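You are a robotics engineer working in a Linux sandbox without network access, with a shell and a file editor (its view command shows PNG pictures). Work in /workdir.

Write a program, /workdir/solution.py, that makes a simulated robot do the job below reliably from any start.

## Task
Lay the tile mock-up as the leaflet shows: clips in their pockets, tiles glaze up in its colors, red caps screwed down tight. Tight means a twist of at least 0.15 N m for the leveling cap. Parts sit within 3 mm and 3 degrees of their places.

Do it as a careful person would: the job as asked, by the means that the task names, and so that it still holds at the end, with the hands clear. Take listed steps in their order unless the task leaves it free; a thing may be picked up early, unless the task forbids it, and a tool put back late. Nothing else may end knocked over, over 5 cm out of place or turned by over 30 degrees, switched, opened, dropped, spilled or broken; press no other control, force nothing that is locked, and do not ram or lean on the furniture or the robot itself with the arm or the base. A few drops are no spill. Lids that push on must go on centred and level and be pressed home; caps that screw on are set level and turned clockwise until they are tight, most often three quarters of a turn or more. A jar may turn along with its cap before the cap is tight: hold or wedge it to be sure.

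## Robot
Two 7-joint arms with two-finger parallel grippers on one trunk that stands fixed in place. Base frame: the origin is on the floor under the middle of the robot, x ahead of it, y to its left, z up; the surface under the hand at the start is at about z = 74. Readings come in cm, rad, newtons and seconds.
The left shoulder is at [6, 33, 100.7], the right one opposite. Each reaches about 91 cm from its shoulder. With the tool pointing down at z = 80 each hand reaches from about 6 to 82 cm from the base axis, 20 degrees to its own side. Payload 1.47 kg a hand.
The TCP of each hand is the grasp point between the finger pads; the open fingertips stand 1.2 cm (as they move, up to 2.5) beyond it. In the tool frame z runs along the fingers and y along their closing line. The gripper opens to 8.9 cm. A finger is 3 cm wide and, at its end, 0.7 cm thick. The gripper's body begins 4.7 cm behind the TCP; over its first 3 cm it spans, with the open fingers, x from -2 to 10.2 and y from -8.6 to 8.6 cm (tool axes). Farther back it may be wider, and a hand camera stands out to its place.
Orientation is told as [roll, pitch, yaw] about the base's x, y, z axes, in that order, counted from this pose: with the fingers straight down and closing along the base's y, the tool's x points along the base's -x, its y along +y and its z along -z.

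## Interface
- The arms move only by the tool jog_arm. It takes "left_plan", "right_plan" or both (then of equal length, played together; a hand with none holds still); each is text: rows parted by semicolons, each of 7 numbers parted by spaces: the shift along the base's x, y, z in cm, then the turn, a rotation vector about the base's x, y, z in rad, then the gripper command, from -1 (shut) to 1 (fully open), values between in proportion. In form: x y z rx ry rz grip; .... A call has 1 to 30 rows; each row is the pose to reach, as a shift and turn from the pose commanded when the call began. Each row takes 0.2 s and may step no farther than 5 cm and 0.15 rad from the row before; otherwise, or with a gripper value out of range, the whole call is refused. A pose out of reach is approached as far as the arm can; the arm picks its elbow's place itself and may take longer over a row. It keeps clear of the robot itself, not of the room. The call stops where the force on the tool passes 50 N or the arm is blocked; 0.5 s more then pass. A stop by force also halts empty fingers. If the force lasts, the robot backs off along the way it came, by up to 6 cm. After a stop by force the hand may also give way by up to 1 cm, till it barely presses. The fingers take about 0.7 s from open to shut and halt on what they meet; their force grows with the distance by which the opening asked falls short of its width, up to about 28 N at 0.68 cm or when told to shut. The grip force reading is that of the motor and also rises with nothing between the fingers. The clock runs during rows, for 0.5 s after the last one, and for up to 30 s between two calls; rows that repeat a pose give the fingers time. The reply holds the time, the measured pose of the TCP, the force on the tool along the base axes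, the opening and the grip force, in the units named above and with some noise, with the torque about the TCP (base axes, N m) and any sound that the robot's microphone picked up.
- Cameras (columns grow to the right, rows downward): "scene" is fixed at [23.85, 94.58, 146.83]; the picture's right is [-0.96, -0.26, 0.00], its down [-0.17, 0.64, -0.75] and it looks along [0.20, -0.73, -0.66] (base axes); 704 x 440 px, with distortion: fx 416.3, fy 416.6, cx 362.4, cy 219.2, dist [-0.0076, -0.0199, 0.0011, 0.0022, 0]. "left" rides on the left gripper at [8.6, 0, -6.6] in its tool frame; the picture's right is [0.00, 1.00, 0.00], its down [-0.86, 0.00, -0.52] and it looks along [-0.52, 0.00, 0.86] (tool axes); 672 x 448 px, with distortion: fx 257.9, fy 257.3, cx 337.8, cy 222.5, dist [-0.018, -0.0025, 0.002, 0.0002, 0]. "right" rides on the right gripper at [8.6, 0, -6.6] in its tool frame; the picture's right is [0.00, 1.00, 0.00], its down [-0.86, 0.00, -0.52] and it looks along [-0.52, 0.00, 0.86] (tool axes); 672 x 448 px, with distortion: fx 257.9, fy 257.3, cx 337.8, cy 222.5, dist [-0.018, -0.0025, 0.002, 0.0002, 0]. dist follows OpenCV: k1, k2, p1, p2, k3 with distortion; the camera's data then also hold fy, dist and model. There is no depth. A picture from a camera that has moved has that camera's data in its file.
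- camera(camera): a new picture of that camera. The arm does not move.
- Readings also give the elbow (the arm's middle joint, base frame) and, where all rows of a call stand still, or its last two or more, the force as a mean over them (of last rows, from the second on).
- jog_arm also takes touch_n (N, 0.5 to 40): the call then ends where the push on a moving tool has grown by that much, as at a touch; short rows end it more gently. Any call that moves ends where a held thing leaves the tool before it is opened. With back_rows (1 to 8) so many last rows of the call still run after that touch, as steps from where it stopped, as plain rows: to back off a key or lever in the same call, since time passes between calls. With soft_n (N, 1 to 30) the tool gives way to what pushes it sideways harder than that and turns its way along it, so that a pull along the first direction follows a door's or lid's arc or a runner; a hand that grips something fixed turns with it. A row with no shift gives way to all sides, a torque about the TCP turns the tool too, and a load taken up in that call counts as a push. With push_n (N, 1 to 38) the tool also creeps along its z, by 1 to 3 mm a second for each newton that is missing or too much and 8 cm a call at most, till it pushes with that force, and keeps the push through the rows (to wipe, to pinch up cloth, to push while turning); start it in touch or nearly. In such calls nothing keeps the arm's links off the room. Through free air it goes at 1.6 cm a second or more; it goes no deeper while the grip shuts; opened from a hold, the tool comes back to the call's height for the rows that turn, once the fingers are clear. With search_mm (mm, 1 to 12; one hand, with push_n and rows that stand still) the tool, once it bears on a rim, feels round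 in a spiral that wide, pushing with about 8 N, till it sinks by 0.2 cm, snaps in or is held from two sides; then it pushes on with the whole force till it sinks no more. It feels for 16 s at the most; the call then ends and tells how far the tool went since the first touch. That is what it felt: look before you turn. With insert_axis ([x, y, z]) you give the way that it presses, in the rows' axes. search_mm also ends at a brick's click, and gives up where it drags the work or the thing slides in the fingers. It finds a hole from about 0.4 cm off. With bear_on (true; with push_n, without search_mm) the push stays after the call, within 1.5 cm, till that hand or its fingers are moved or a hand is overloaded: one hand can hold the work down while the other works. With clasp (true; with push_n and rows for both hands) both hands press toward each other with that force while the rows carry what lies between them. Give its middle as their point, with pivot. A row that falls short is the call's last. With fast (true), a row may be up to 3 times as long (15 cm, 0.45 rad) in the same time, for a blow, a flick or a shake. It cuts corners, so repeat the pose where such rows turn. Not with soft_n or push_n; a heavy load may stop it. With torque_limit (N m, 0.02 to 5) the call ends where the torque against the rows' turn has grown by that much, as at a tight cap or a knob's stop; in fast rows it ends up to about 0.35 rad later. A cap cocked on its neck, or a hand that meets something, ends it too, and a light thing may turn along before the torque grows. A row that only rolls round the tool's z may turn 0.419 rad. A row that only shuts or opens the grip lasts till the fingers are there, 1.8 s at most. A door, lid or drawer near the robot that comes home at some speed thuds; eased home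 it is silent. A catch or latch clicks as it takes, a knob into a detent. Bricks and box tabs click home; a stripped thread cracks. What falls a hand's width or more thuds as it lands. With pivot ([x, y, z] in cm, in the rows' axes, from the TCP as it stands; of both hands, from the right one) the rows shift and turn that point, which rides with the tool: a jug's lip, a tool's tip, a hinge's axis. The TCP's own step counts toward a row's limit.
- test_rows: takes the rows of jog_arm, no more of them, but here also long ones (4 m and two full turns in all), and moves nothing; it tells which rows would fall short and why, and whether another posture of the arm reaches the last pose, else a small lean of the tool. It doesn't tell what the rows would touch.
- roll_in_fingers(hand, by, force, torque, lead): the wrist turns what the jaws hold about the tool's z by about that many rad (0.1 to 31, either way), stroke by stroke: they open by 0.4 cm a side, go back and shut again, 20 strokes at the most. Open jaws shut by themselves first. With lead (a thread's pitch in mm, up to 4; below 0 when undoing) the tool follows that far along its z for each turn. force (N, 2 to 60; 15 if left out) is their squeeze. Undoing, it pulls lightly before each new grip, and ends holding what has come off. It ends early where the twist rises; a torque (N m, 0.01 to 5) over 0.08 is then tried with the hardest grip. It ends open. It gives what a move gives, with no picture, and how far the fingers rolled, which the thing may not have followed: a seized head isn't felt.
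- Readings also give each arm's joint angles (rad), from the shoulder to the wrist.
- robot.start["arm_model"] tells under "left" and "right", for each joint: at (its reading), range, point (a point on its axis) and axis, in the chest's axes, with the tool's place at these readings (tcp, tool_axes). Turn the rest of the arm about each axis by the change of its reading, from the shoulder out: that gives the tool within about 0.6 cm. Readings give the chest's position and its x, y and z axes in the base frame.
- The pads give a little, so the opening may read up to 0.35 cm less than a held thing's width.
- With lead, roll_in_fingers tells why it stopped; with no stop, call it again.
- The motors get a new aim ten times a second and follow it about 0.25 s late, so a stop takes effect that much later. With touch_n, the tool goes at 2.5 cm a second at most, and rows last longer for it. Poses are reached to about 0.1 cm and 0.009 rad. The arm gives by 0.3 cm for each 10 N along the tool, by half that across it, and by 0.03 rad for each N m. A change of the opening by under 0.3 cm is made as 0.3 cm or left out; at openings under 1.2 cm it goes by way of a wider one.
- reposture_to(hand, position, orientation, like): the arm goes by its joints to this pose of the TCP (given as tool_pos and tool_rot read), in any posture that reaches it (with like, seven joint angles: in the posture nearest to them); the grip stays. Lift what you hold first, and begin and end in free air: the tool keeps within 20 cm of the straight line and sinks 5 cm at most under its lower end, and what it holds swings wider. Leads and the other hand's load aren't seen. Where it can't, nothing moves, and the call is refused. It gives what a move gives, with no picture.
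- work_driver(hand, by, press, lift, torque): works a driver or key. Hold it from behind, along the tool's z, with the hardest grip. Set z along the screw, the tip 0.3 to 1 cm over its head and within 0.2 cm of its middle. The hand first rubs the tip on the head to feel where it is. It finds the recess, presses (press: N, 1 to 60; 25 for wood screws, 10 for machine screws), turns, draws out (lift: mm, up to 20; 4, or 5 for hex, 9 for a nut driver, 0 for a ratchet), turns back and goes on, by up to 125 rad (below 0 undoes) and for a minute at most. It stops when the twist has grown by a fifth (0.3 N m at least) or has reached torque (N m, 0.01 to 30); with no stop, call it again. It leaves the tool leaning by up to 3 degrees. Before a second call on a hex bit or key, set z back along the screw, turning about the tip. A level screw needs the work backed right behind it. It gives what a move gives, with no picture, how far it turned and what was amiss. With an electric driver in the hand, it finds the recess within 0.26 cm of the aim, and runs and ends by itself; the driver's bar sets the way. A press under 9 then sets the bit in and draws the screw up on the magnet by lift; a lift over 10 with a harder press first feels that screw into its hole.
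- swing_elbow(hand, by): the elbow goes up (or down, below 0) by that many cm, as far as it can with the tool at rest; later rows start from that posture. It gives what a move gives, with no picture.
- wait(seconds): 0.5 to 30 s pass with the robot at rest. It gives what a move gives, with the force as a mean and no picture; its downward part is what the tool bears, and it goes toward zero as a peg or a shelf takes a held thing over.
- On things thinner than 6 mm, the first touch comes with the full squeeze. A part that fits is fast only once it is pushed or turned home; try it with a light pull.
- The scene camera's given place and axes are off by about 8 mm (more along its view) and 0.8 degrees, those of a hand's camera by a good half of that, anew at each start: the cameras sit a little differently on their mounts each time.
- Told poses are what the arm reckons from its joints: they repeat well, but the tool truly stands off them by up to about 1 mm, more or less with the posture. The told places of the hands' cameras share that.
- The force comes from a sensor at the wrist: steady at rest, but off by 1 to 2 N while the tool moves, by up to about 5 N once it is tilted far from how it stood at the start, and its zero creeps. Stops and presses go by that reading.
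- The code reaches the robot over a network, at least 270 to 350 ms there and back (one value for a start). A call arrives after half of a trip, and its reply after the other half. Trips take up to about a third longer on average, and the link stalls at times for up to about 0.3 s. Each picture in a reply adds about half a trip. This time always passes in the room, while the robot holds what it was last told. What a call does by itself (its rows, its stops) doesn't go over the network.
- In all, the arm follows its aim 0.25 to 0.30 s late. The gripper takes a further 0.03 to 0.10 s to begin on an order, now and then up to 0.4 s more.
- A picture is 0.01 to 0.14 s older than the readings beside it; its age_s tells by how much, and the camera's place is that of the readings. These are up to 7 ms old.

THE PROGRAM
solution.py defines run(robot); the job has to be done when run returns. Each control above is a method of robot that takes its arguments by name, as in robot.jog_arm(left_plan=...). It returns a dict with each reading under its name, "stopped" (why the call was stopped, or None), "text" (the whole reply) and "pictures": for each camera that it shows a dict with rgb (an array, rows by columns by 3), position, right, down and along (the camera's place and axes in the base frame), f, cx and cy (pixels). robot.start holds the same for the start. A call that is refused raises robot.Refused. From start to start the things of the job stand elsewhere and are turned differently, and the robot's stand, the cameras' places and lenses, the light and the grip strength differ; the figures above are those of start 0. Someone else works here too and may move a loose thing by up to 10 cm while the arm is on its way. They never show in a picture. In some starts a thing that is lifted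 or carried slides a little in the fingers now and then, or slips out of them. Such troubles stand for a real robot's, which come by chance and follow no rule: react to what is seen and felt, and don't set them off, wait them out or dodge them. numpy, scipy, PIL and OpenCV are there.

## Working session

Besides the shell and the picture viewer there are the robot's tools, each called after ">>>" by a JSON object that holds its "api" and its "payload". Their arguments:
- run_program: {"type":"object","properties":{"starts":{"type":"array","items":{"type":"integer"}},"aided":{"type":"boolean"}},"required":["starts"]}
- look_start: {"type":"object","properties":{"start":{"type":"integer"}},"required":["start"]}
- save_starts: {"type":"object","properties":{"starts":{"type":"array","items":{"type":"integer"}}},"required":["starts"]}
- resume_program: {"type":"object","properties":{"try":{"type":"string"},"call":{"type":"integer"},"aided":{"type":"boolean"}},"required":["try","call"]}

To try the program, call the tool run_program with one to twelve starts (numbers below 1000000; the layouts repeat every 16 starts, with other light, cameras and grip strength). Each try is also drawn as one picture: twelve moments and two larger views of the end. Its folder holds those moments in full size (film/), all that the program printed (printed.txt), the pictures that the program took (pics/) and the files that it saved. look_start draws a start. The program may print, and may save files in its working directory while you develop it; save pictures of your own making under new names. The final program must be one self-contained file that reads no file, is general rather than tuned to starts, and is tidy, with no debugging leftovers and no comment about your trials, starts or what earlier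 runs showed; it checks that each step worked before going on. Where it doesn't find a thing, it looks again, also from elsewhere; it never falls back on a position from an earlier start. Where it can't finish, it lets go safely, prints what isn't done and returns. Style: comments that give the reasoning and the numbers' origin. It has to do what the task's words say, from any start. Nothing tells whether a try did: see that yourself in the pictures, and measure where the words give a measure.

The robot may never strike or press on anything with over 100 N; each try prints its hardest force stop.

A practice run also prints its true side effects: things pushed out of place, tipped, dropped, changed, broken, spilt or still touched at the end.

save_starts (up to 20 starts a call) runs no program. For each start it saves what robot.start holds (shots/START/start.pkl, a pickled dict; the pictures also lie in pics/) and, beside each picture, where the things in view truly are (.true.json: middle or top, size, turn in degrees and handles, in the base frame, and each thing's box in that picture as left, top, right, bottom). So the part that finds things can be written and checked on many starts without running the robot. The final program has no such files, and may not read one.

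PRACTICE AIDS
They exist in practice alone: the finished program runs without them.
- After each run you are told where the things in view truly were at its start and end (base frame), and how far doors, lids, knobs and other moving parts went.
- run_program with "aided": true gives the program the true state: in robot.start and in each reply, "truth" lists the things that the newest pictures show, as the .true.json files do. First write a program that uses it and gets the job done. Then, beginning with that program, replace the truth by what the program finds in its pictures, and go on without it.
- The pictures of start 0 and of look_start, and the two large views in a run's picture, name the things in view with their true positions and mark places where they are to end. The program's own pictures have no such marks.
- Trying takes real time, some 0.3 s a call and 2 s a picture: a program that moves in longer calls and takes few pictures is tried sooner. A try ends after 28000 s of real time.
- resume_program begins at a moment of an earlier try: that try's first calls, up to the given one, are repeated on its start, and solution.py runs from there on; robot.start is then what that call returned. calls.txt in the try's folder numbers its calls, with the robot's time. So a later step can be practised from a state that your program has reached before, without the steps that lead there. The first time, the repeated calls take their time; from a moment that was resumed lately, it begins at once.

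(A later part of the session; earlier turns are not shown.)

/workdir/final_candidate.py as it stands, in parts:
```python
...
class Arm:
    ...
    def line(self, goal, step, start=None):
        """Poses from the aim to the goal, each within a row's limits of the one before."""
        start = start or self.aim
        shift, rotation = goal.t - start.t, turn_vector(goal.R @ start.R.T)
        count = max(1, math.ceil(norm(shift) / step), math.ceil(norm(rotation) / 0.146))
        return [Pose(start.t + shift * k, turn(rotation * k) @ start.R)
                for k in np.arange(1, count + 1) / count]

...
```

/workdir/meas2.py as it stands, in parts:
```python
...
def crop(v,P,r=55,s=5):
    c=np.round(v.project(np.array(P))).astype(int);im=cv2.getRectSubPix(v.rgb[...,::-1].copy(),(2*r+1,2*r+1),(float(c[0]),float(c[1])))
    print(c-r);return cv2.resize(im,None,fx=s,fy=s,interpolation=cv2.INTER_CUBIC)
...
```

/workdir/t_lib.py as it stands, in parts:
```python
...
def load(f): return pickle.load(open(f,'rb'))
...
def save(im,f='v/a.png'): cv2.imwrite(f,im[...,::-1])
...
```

View /workdir/end_036.png

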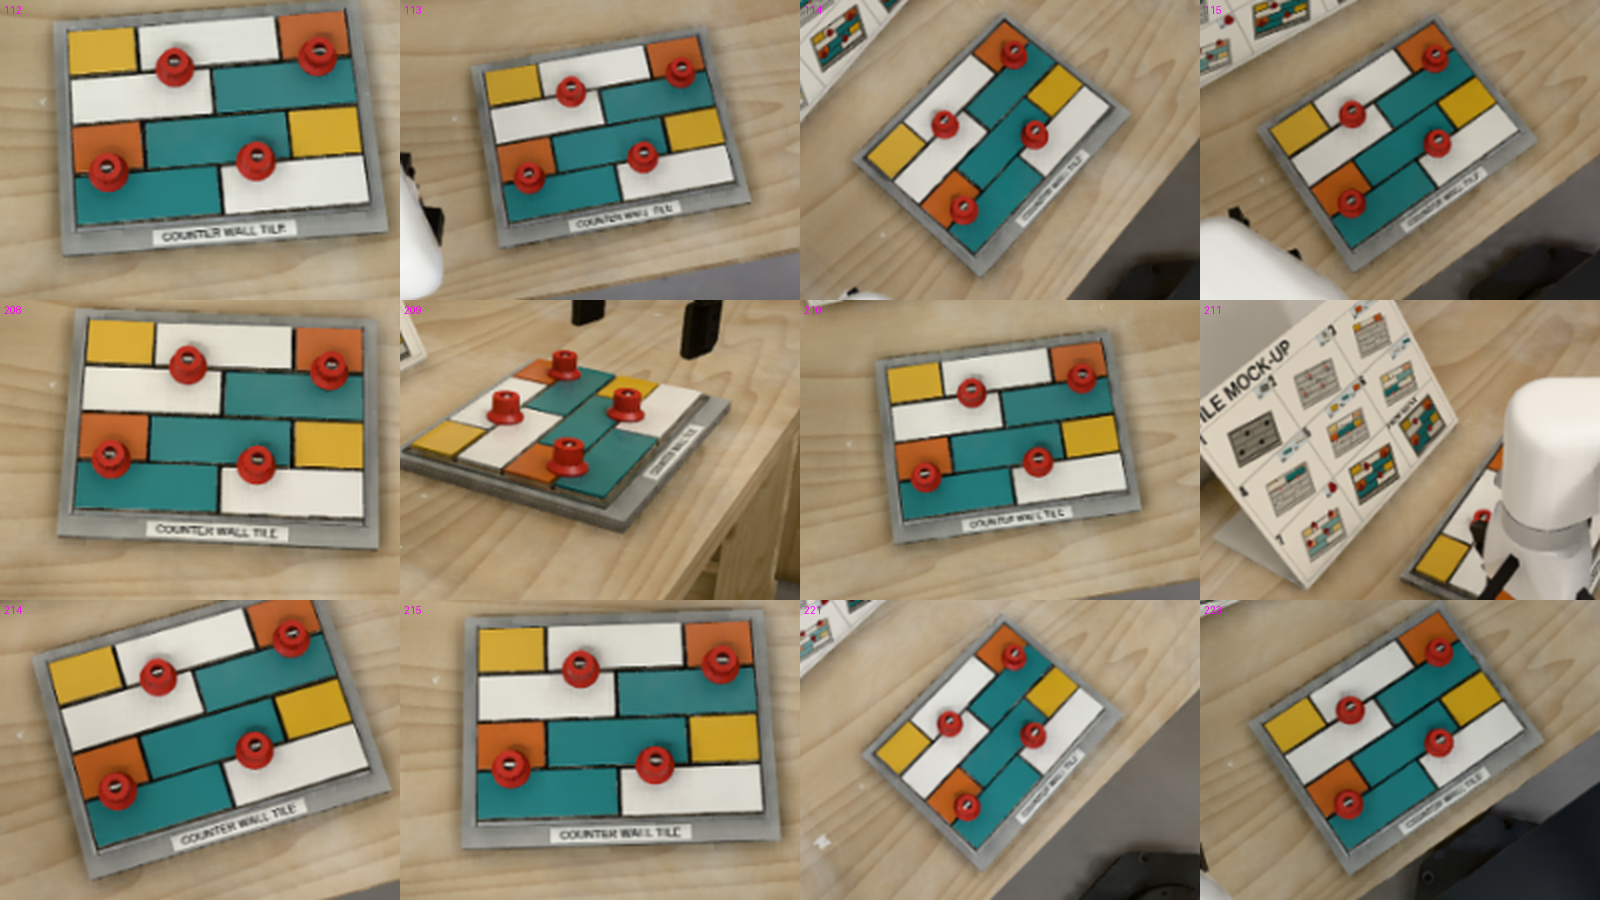

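View /workdir/runs/036_start223/film.png

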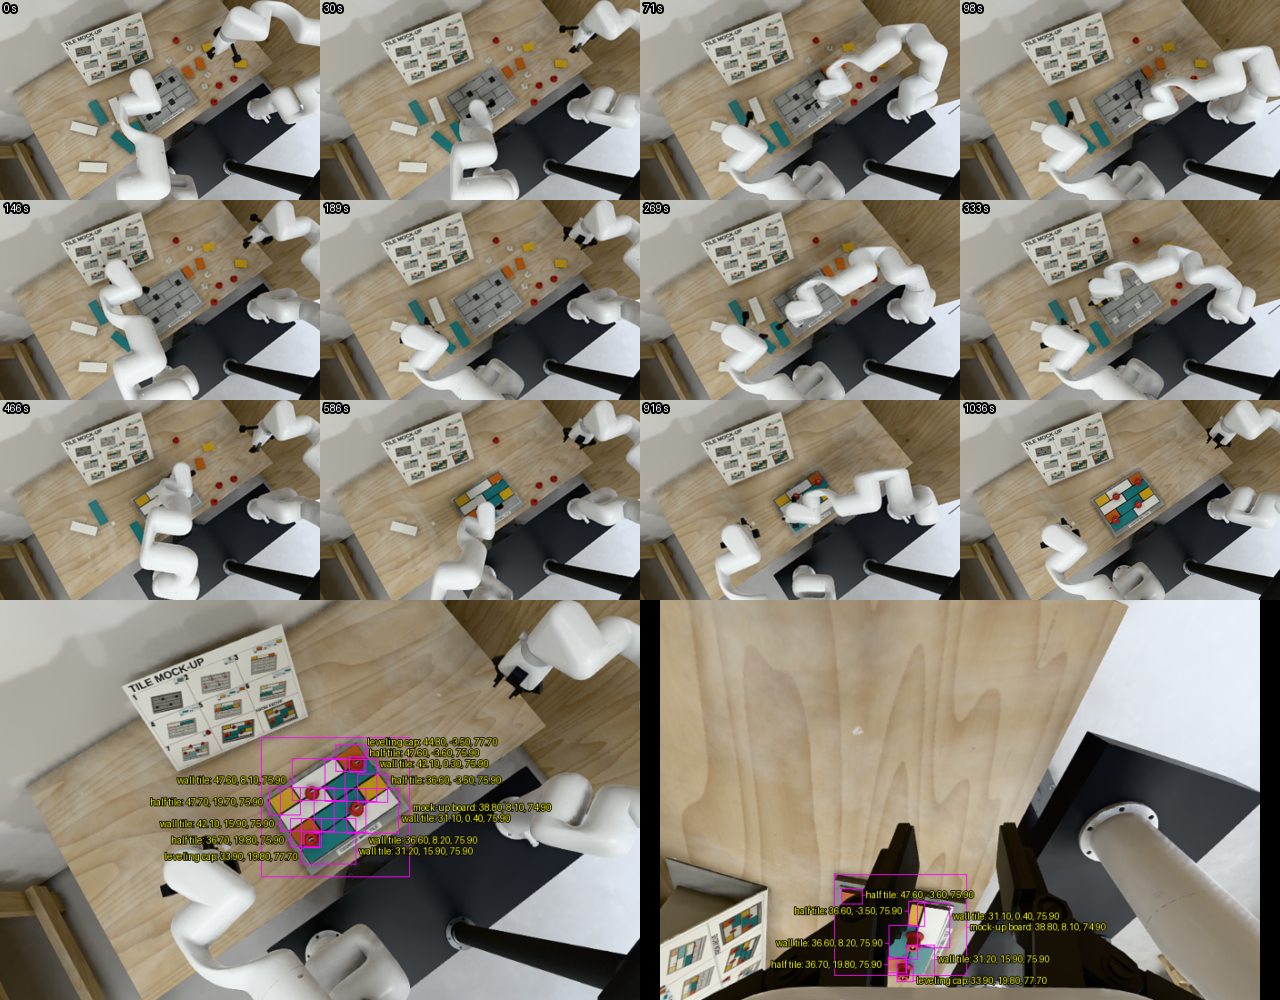

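```bash
cd /workdir && python3 - <<'E'
import glob, json
from PIL import Image, ImageDraw
m=Image.new('RGB',(504*3,336*3))
fs=sorted(glob.glob('runs/036_start223/film/*.png'))[:6]
for i,f in enumerate(fs):
    im=Image.open(f).convert('RGB').crop((200,90,452,258+10)).resize((504,336),Image.LANCZOS)
    d=ImageDraw.Draw(im); d.text((4,4),f.split('/')[-1],fill=(255,0,255))
    for x in range(0,504,84): d.line((x,0,x,336),fill=(0,255,0),width=1)
    for y in range(0,336,84): d.line((0,y,504,y),fill=(0,255,0),width=1)
    m.paste(im,(504*(i%3),336*(i//3)))
fs=sorted(glob.glob('runs/036_start211/pics/*.png'))[-3:]
for c,f in enumerate(fs):
    im=Image.open(f).convert('RGB').resize((504,336),Image.LANCZOS)
    ImageDraw.Draw(im).text((4,4),'211 '+f.split('/')[-1],fill=(255,0,255))
    m.paste(im,(504*c,672))
m.save('end_036b.png')
E
sed -n 1,70p runs/036_start223/calls.txt | tr '\n' ';' | sed 's/jog_arm/j/g; s/camera/c/g; s/ s / /g'; echo; ls runs/036_start223/pics/*.png | head -40 | xargs -n1 basename | tr '\n' ' '
```

```text
1 8.2 j;2 10.5 j;3 10.8 c;4 13.6 j;5 13.9 c;6 16.5 j;7 16.8 c;8 19.2 j;9 19.5 c;10 24.2 j;11 30.1 j;12 31.5 j;13 32.7 j;14 33.0 c;15 35.9 j;16 40.3 j;17 40.6 c;18 43.2 j;19 43.5 c;20 46.5 j;21 46.8 c;22 49.2 j;23 53.4 j;24 56.5 reposture_to;25 60.8 j;26 61.1 c;27 65.3 j;28 71.3 j;29 72.6 j;30 74.6 j;31 74.9 c;32 78.8 j;33 79.1 c;34 81.7 j;35 84.7 j;36 88.6 reposture_to;37 91.7 j;38 92.0 c;39 94.8 j;40 95.1 c;41 97.5 j;42 97.8 c;43 101.9 j;44 107.8 j;45 109.2 j;46 110.4 j;47 110.7 c;48 115.2 j;49 117.8 j;50 118.1 c;51 121.0 j;52 121.4 c;53 125.6 j;54 127.8 j;55 128.1 c;56 131.3 j;57 132.8 j;58 133.1 c;59 137.1 j;60 138.7 j;61 139.0 c;62 141.6 j;63 146.5 j;64 146.8 c;65 152.6 j;66 157.6 j;67 158.0 c;68 163.1 j;69 165.7 j;70 166.0 c;
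000_left.png 000_right.png 000_scene.png 004_left.png 007_left.png 009_left.png 012_left.png 018_left.png 022_right.png 025_right.png 027_right.png 034_right.png 041_right.png 044_right.png 051_right.png 053_right.png 056_right.png 062_right.png 066_left.png 068_left.png 073_right.png 076_left.png 080_right.png 084_left.png 088_right.png 091_left.png 095_right.png 099_left.png 102_right.png 106_left.png 110_right.png 113_right.png 117_right.png 121_right.png 124_right.png 127_right.png 130_right.png 133_right.png 137_right.png 140_right.png 
```

View /workdir/end_036b.png

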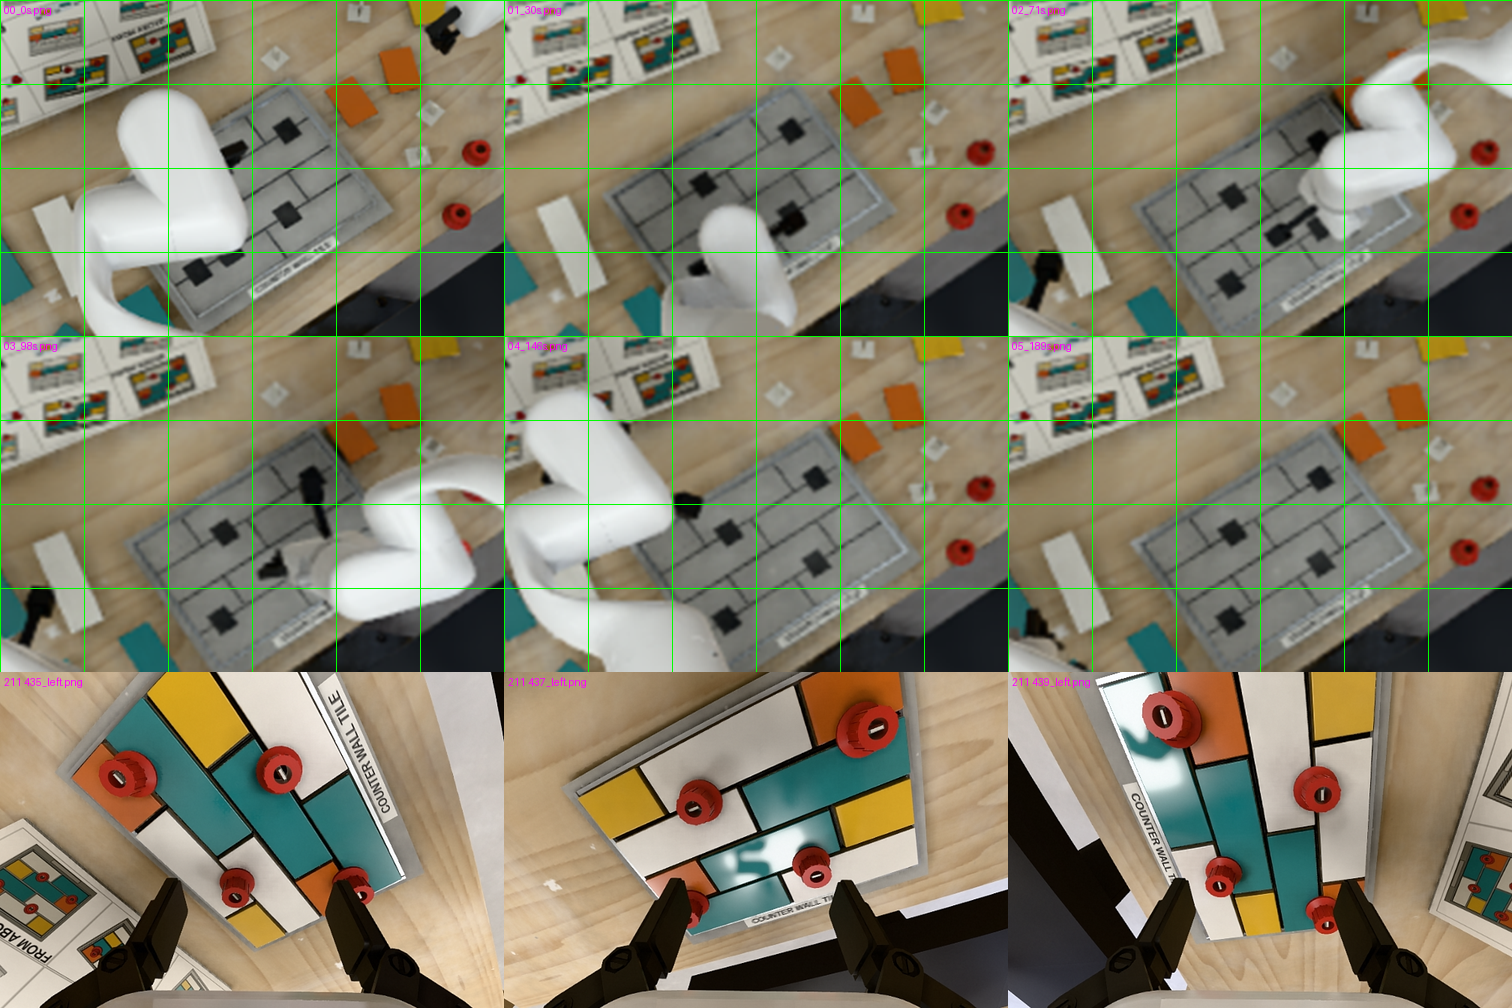

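```bash
cd /workdir && cat runs/036_start223/pics/018_left.json | head -c 600; echo; grep -n -i -E "^BOARD|^POCKET|^TILE_" solution.py | head; python3 - <<'E'
import glob, json, numpy as np
from PIL import Image, ImageDraw
names=['012_left','018_left','022_right','025_right','027_right','034_right']
m=Image.new('RGB',(504*3,336*2))
for i,n in enumerate(names):
    p='runs/036_start223/pics/'+n
    j=json.load(open(p+'.json')); im=Image.open(p+'.png').convert('RGB'); d=ImageDraw.Draw(im)
    P=np.array(j['position']);R=np.array([j['right'],j['down'],j['along']])
    for (cx,cy),col in (((42.4,10.0),(0,255,0)),((38.8,8.1),(255,0,0))):
        for dx,dy in ((6.1,3.9),(6.1,-11.6),(-4.9,-3.9),(-4.9,11.6)):
            q=R@(np.array([cx+dx,cy+dy,75.4])-P)
            u=j['cx']+j['f']*q[0]/q[2]; v=j['cy']+j['f']*q[1]/q[2]
            d.ellipse((u-7,v-7,u+7,v+7),outline=col,width=3)
    im=im.resize((504,336),Image.LANCZOS); ImageDraw.Draw(im).text((4,4),n+' camera z %.1f'%P[2],fill=(255,0,255))
    m.paste(im,(504*(i%3),336*(i//3)))
m.save('end_036c.png')
E
```

```text
{"position": [34.7, 8.97, 88.7], "right": [-1.0, -0.0021, 0.0007], "down": [-0.0014, 0.858, 0.5137], "along": [-0.0017, 0.5137, -0.858], "f": 257.9, "cx": 337.8, "cy": 222.5, "fy": 257.3, "dist": [-0.018, -0.0025, 0.002, 0.0002, 0], "model": "radial", "age_s": 0.022}
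109:BOARD_FLOOR = 1.4                   # floor over the table
110:BOARD_X, BOARD_FRONT, BOARD_BACK = 17.0, -13.7, 12.5
111:BOARD_SHAPE = np.array([*product((-BOARD_X, BOARD_X), (BOARD_FRONT, BOARD_BACK),
115:POCKET_HALF, POCKET_DEPTH = (1.55, 1.75), 0.4
116:POCKETS = ((-3.9, 5.5), (11.6, 5.5), (-11.6, -5.5), (3.9, -5.5))
129:TILE_HEIGHT, TILE_HALF_WIDTH = 1.0, 2.5
130:TILE_HALF_LENGTH = {"white": 7.5, "teal": 7.5, "orange": 3.625, "yellow": 3.625}
168:TILE_STEPS = [Part(kind, Pose((x, y, 0))) for row in ROWS for kind, x, y in row]
1395:BOARD_SPREAD = (0.3, 0.3, 0.04, 0, 0, 0.01)     # the arm's own error is about 1 mm at the most
```

View /workdir/end_036c.png

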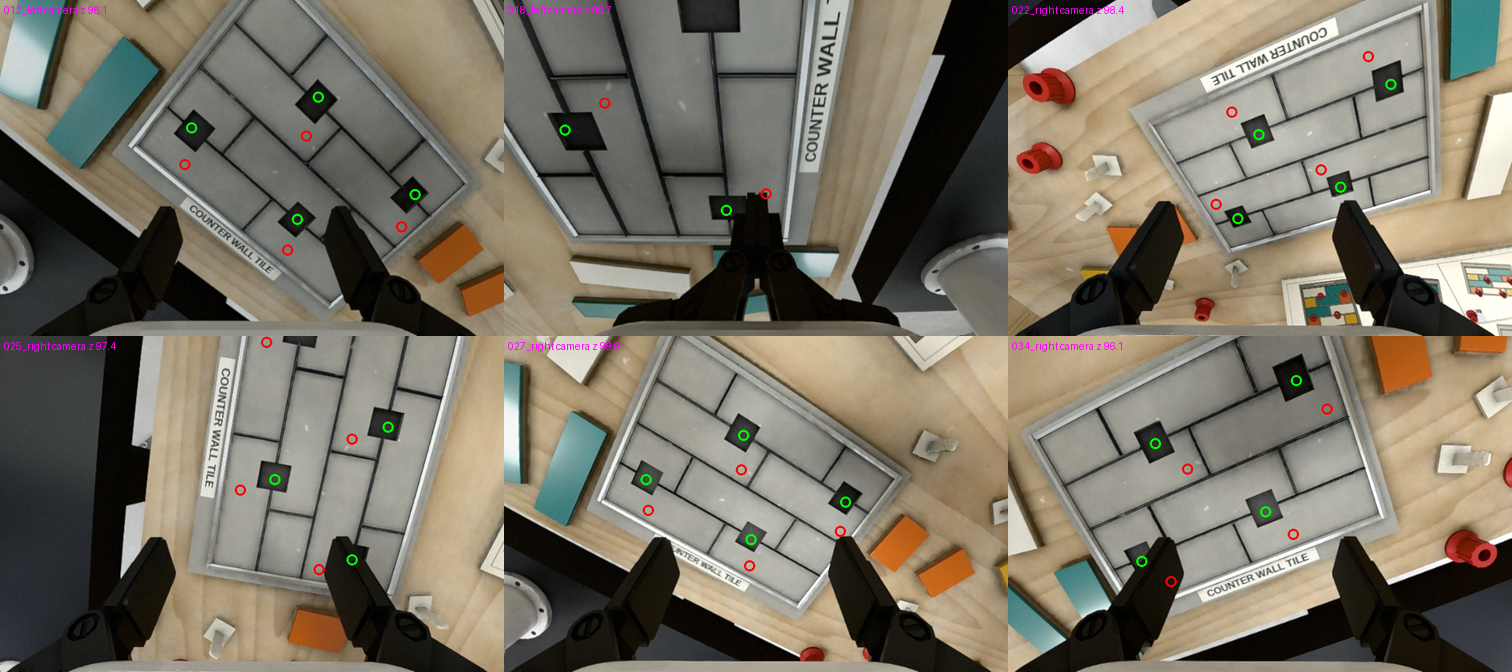

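```bash
cd /workdir && cat > sheet_all.py <<'E'
import sys, glob
from PIL import Image, ImageDraw
d=sys.argv[1]; a=int(sys.argv[2]); b=int(sys.argv[3])
fs=[f for f in sorted(glob.glob(d+'/pics/*.png')) if a<=int(f.split('/')[-1][:3])<=b]
W=10; w,h=190,127
m=Image.new('RGB',(w*W,h*((len(fs)+W-1)//W)))
for i,f in enumerate(fs):
    im=Image.open(f).convert('RGB').resize((w,h),Image.LANCZOS)
    dr=ImageDraw.Draw(im); dr.rectangle((0,0,36,11),fill=(0,0,0)); dr.text((1,0),f.split('/')[-1][:5],fill=(255,255,0))
    m.paste(im,(w*(i%W),h*(i//W)))
m.save(sys.argv[4]); print(len(fs))
E
python3 sheet_all.py runs/036_start209 60 999 sheet_a.png; python3 sheet_all.py runs/035_start102 60 999 sheet_b.png
```

```text
131
139
```

View /workdir/sheet_a.png

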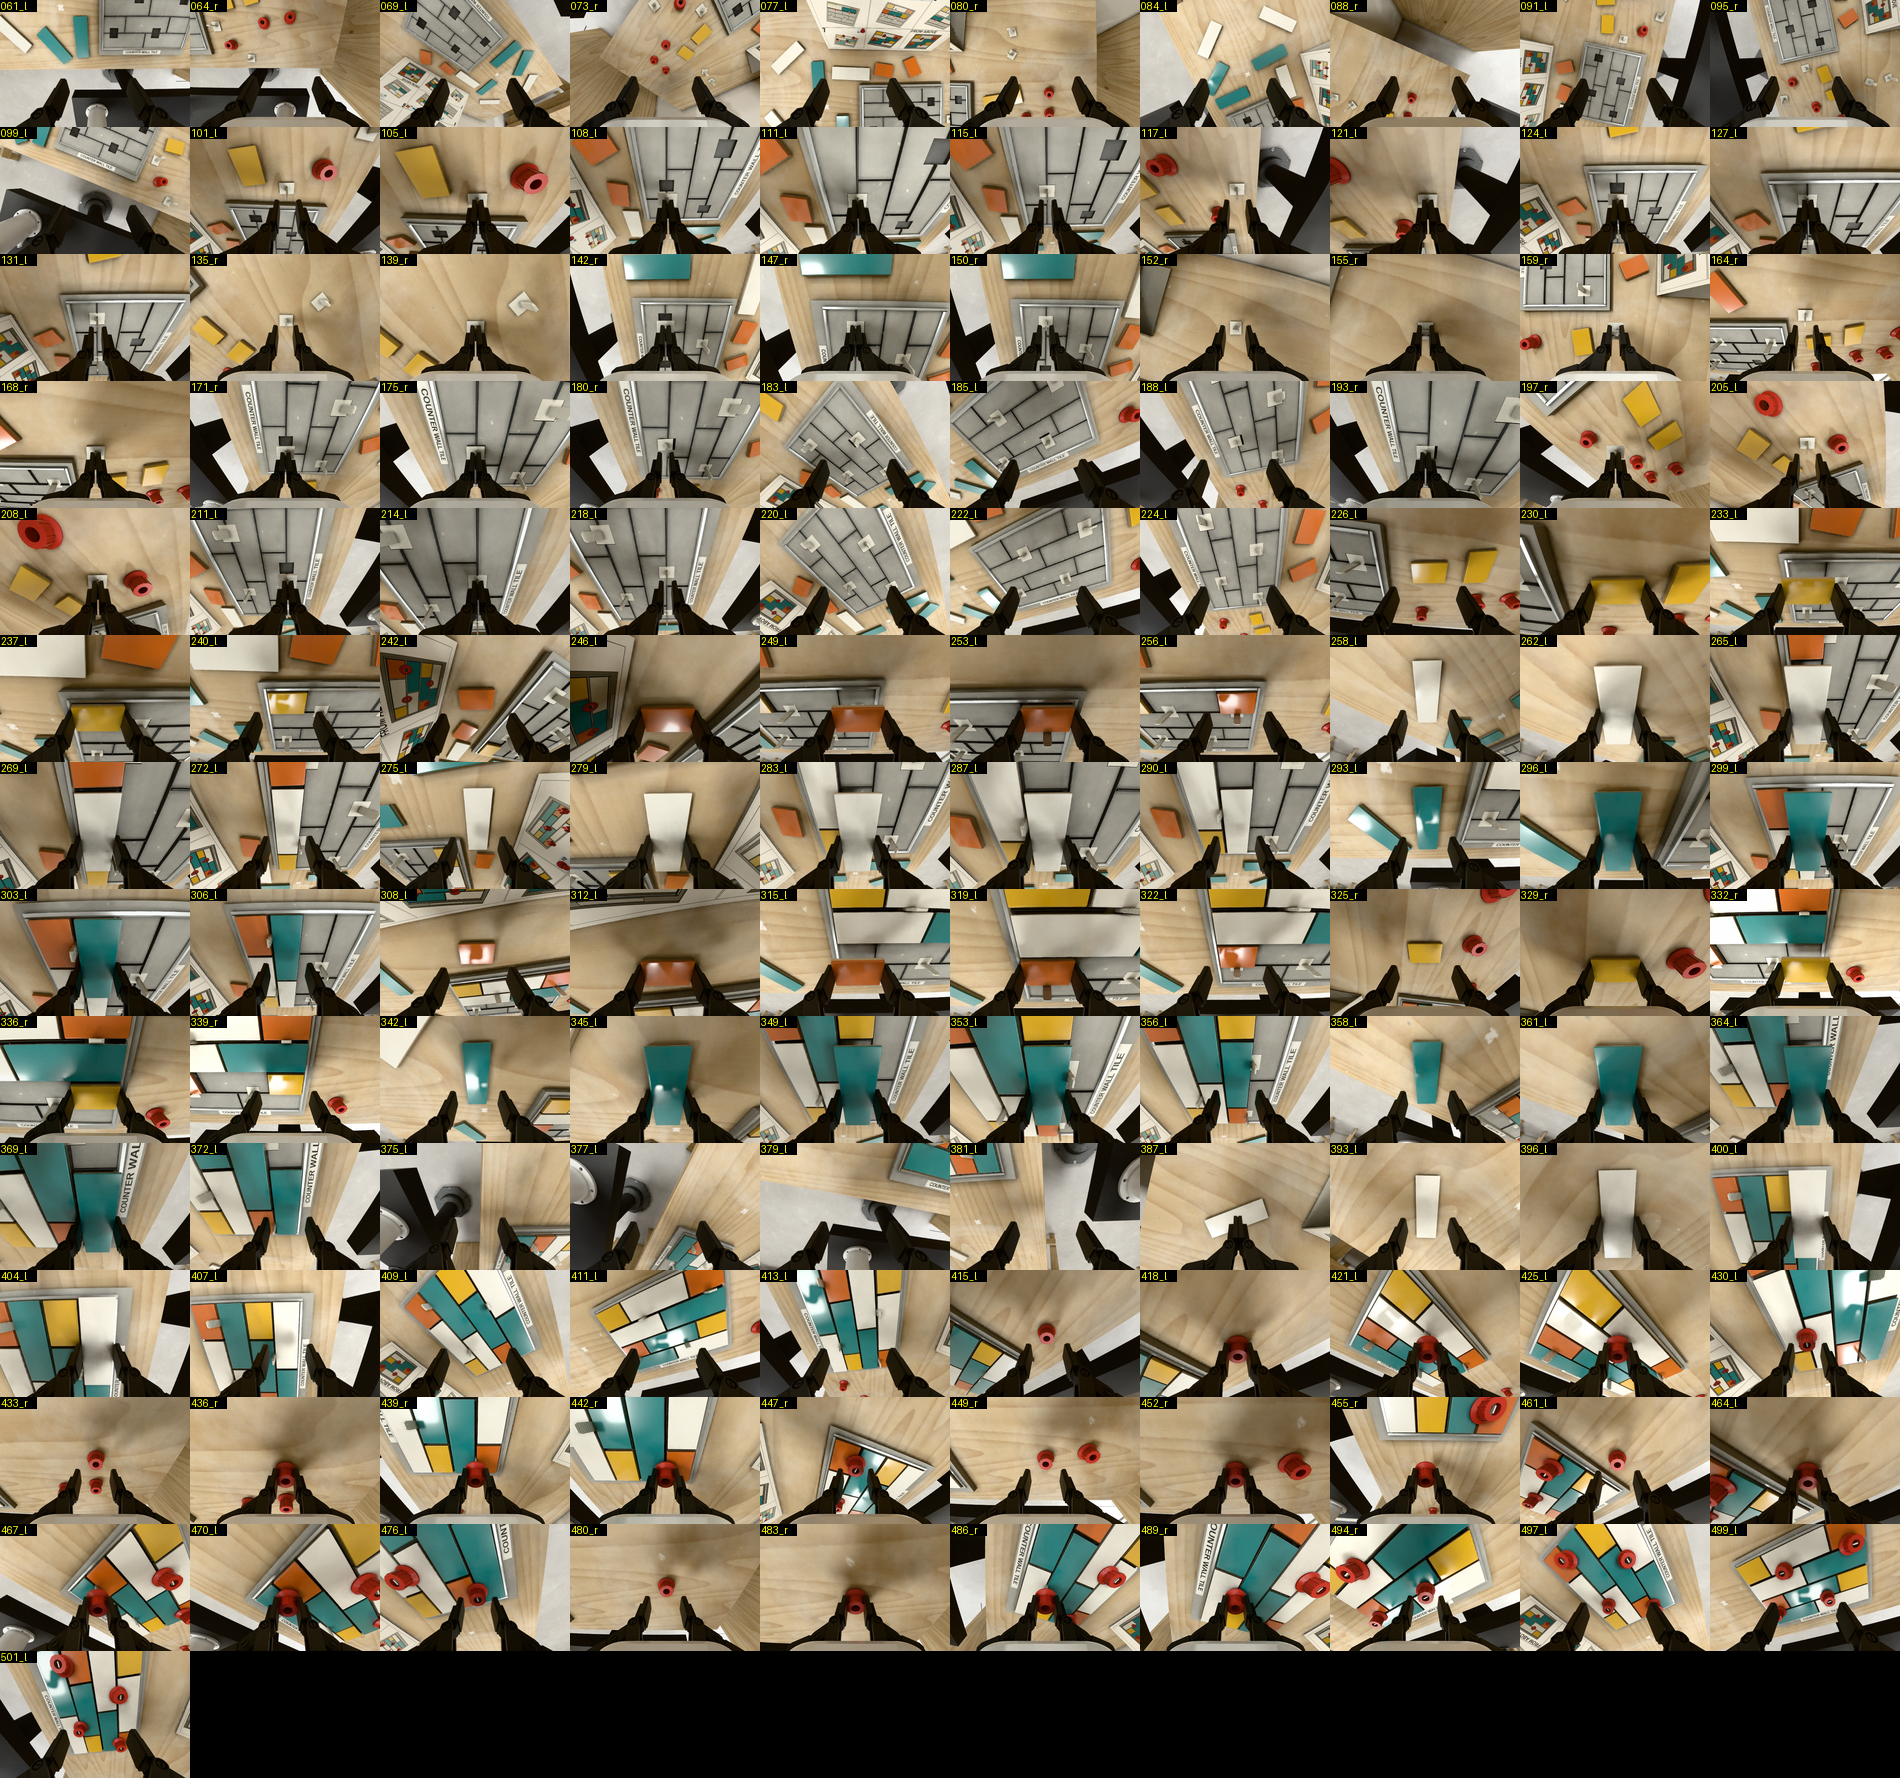

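View /workdir/sheet_b.png

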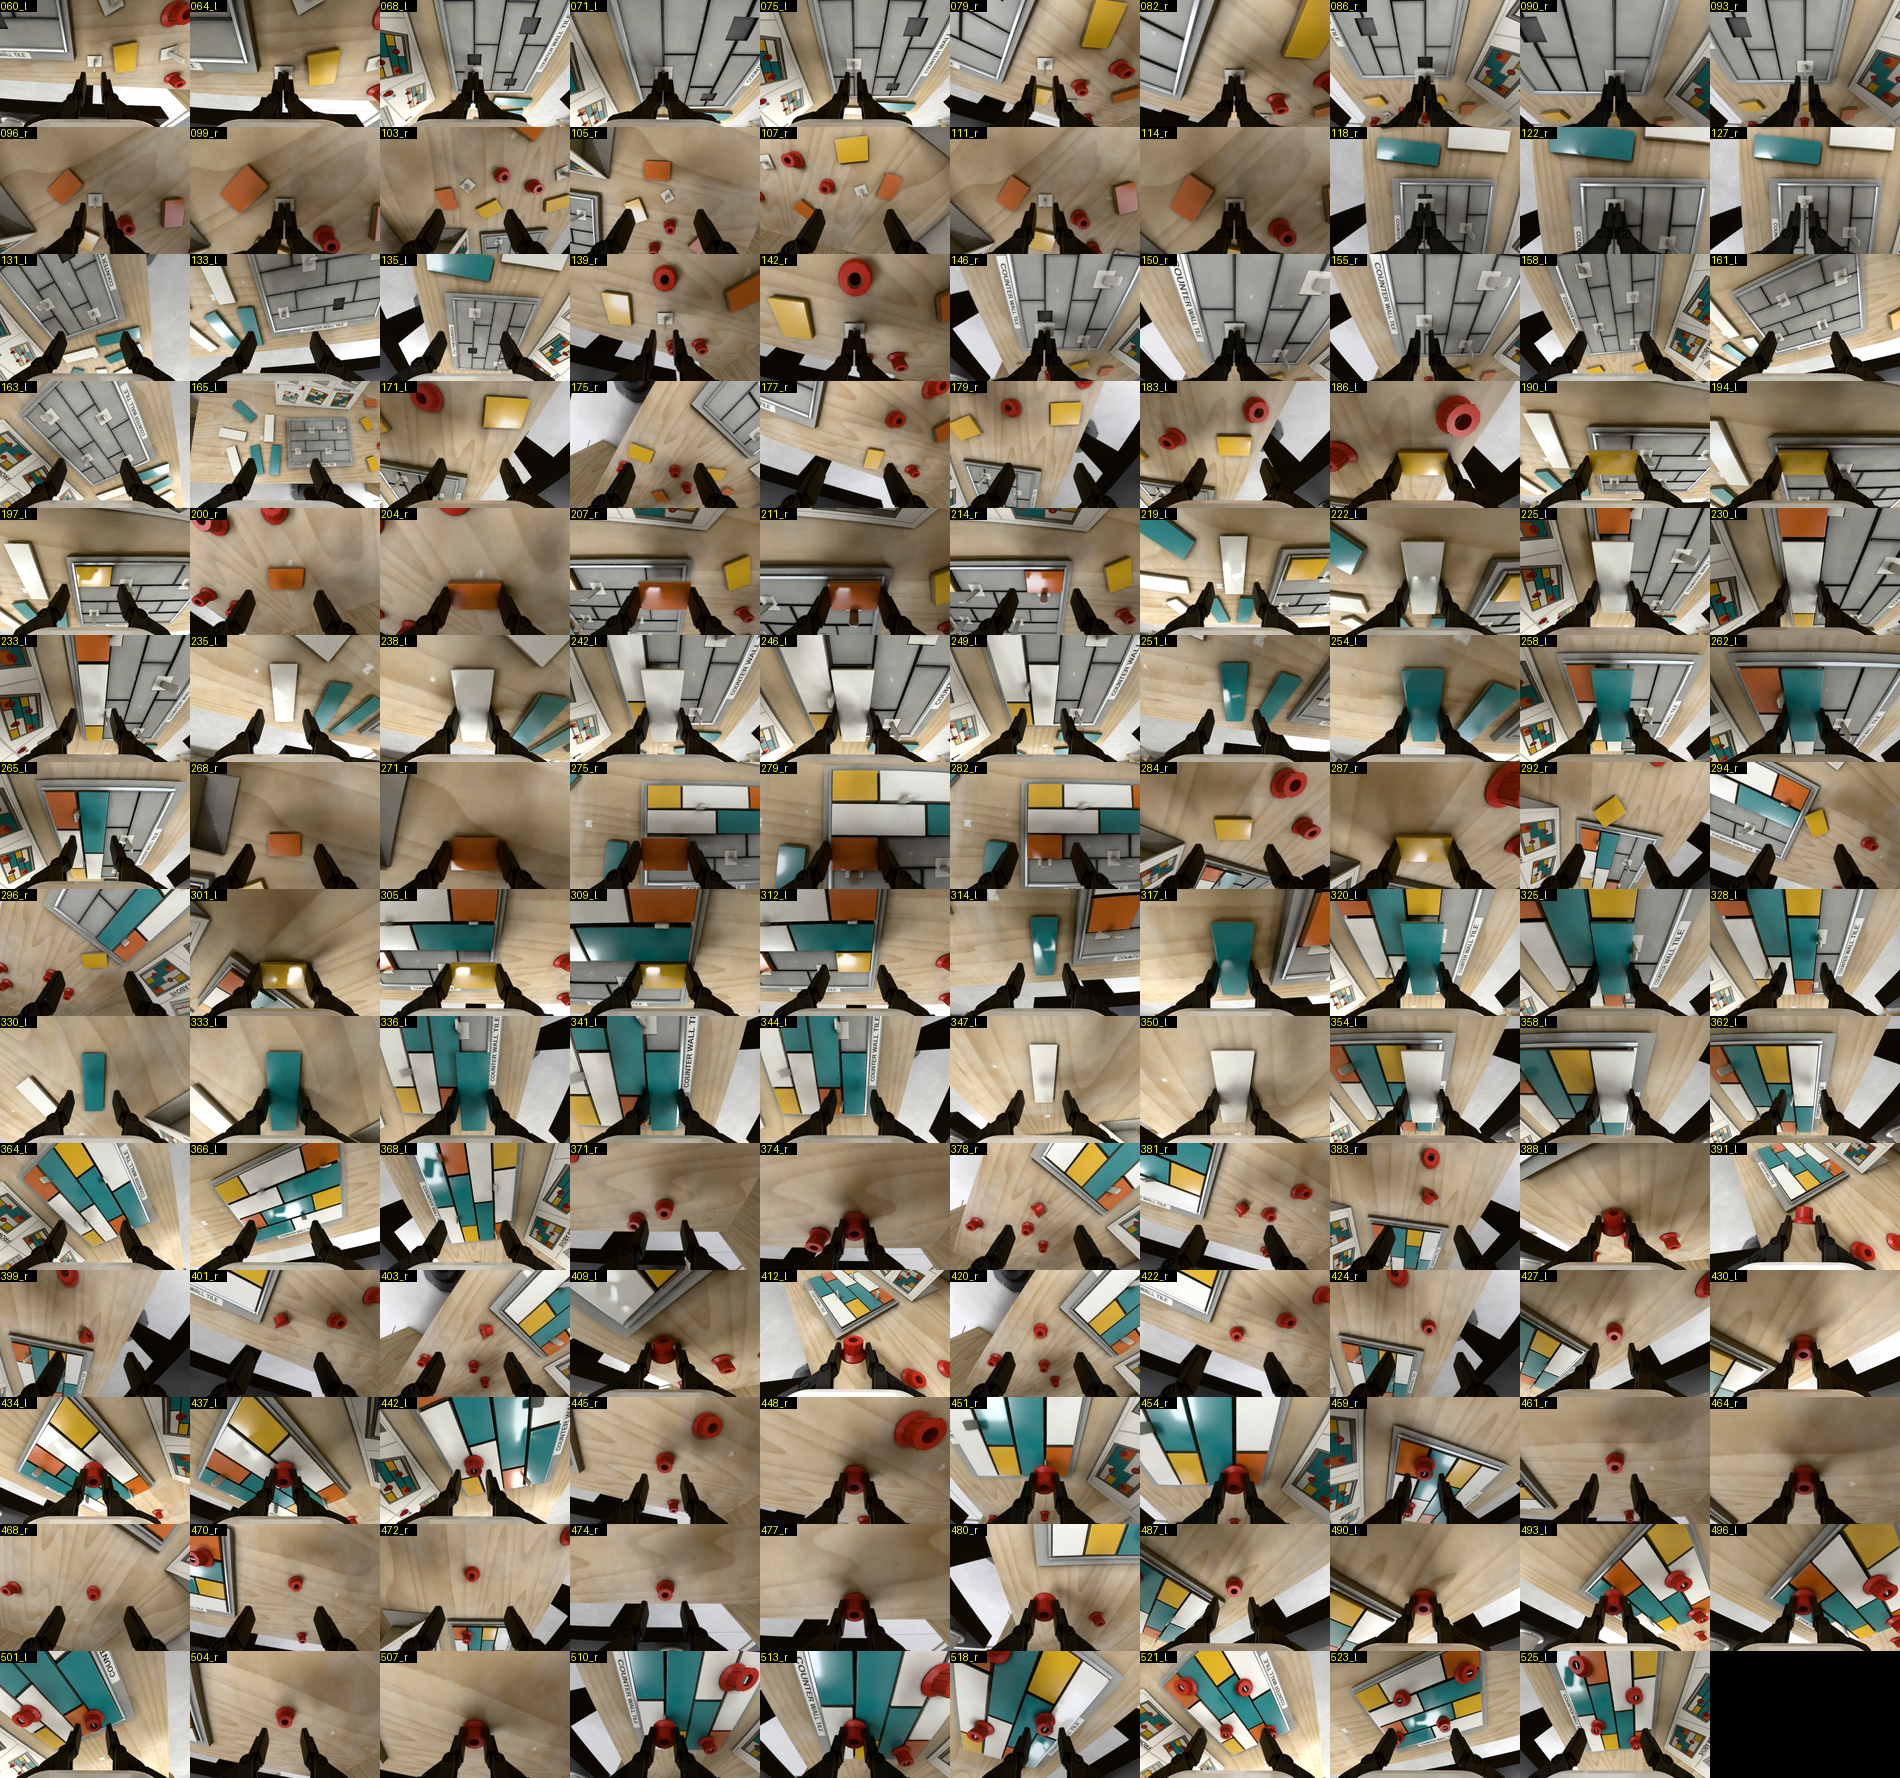

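```bash
cd /workdir && cmp solution.py final_035.py && cmp solution.py runs/036_start223/solution.py && python3 -m py_compile solution.py && echo "final file unchanged"; grep -n -E "open\(|truth|imwrite|\.save\(|pickle|np\.load" solution.py | head; cat runs/03[56]_start*/printed.txt | sort | uniq -c
```

```text
final file unchanged
     24 The mock-up is laid: 4 clips, 10 tiles, 4 caps tight.
```

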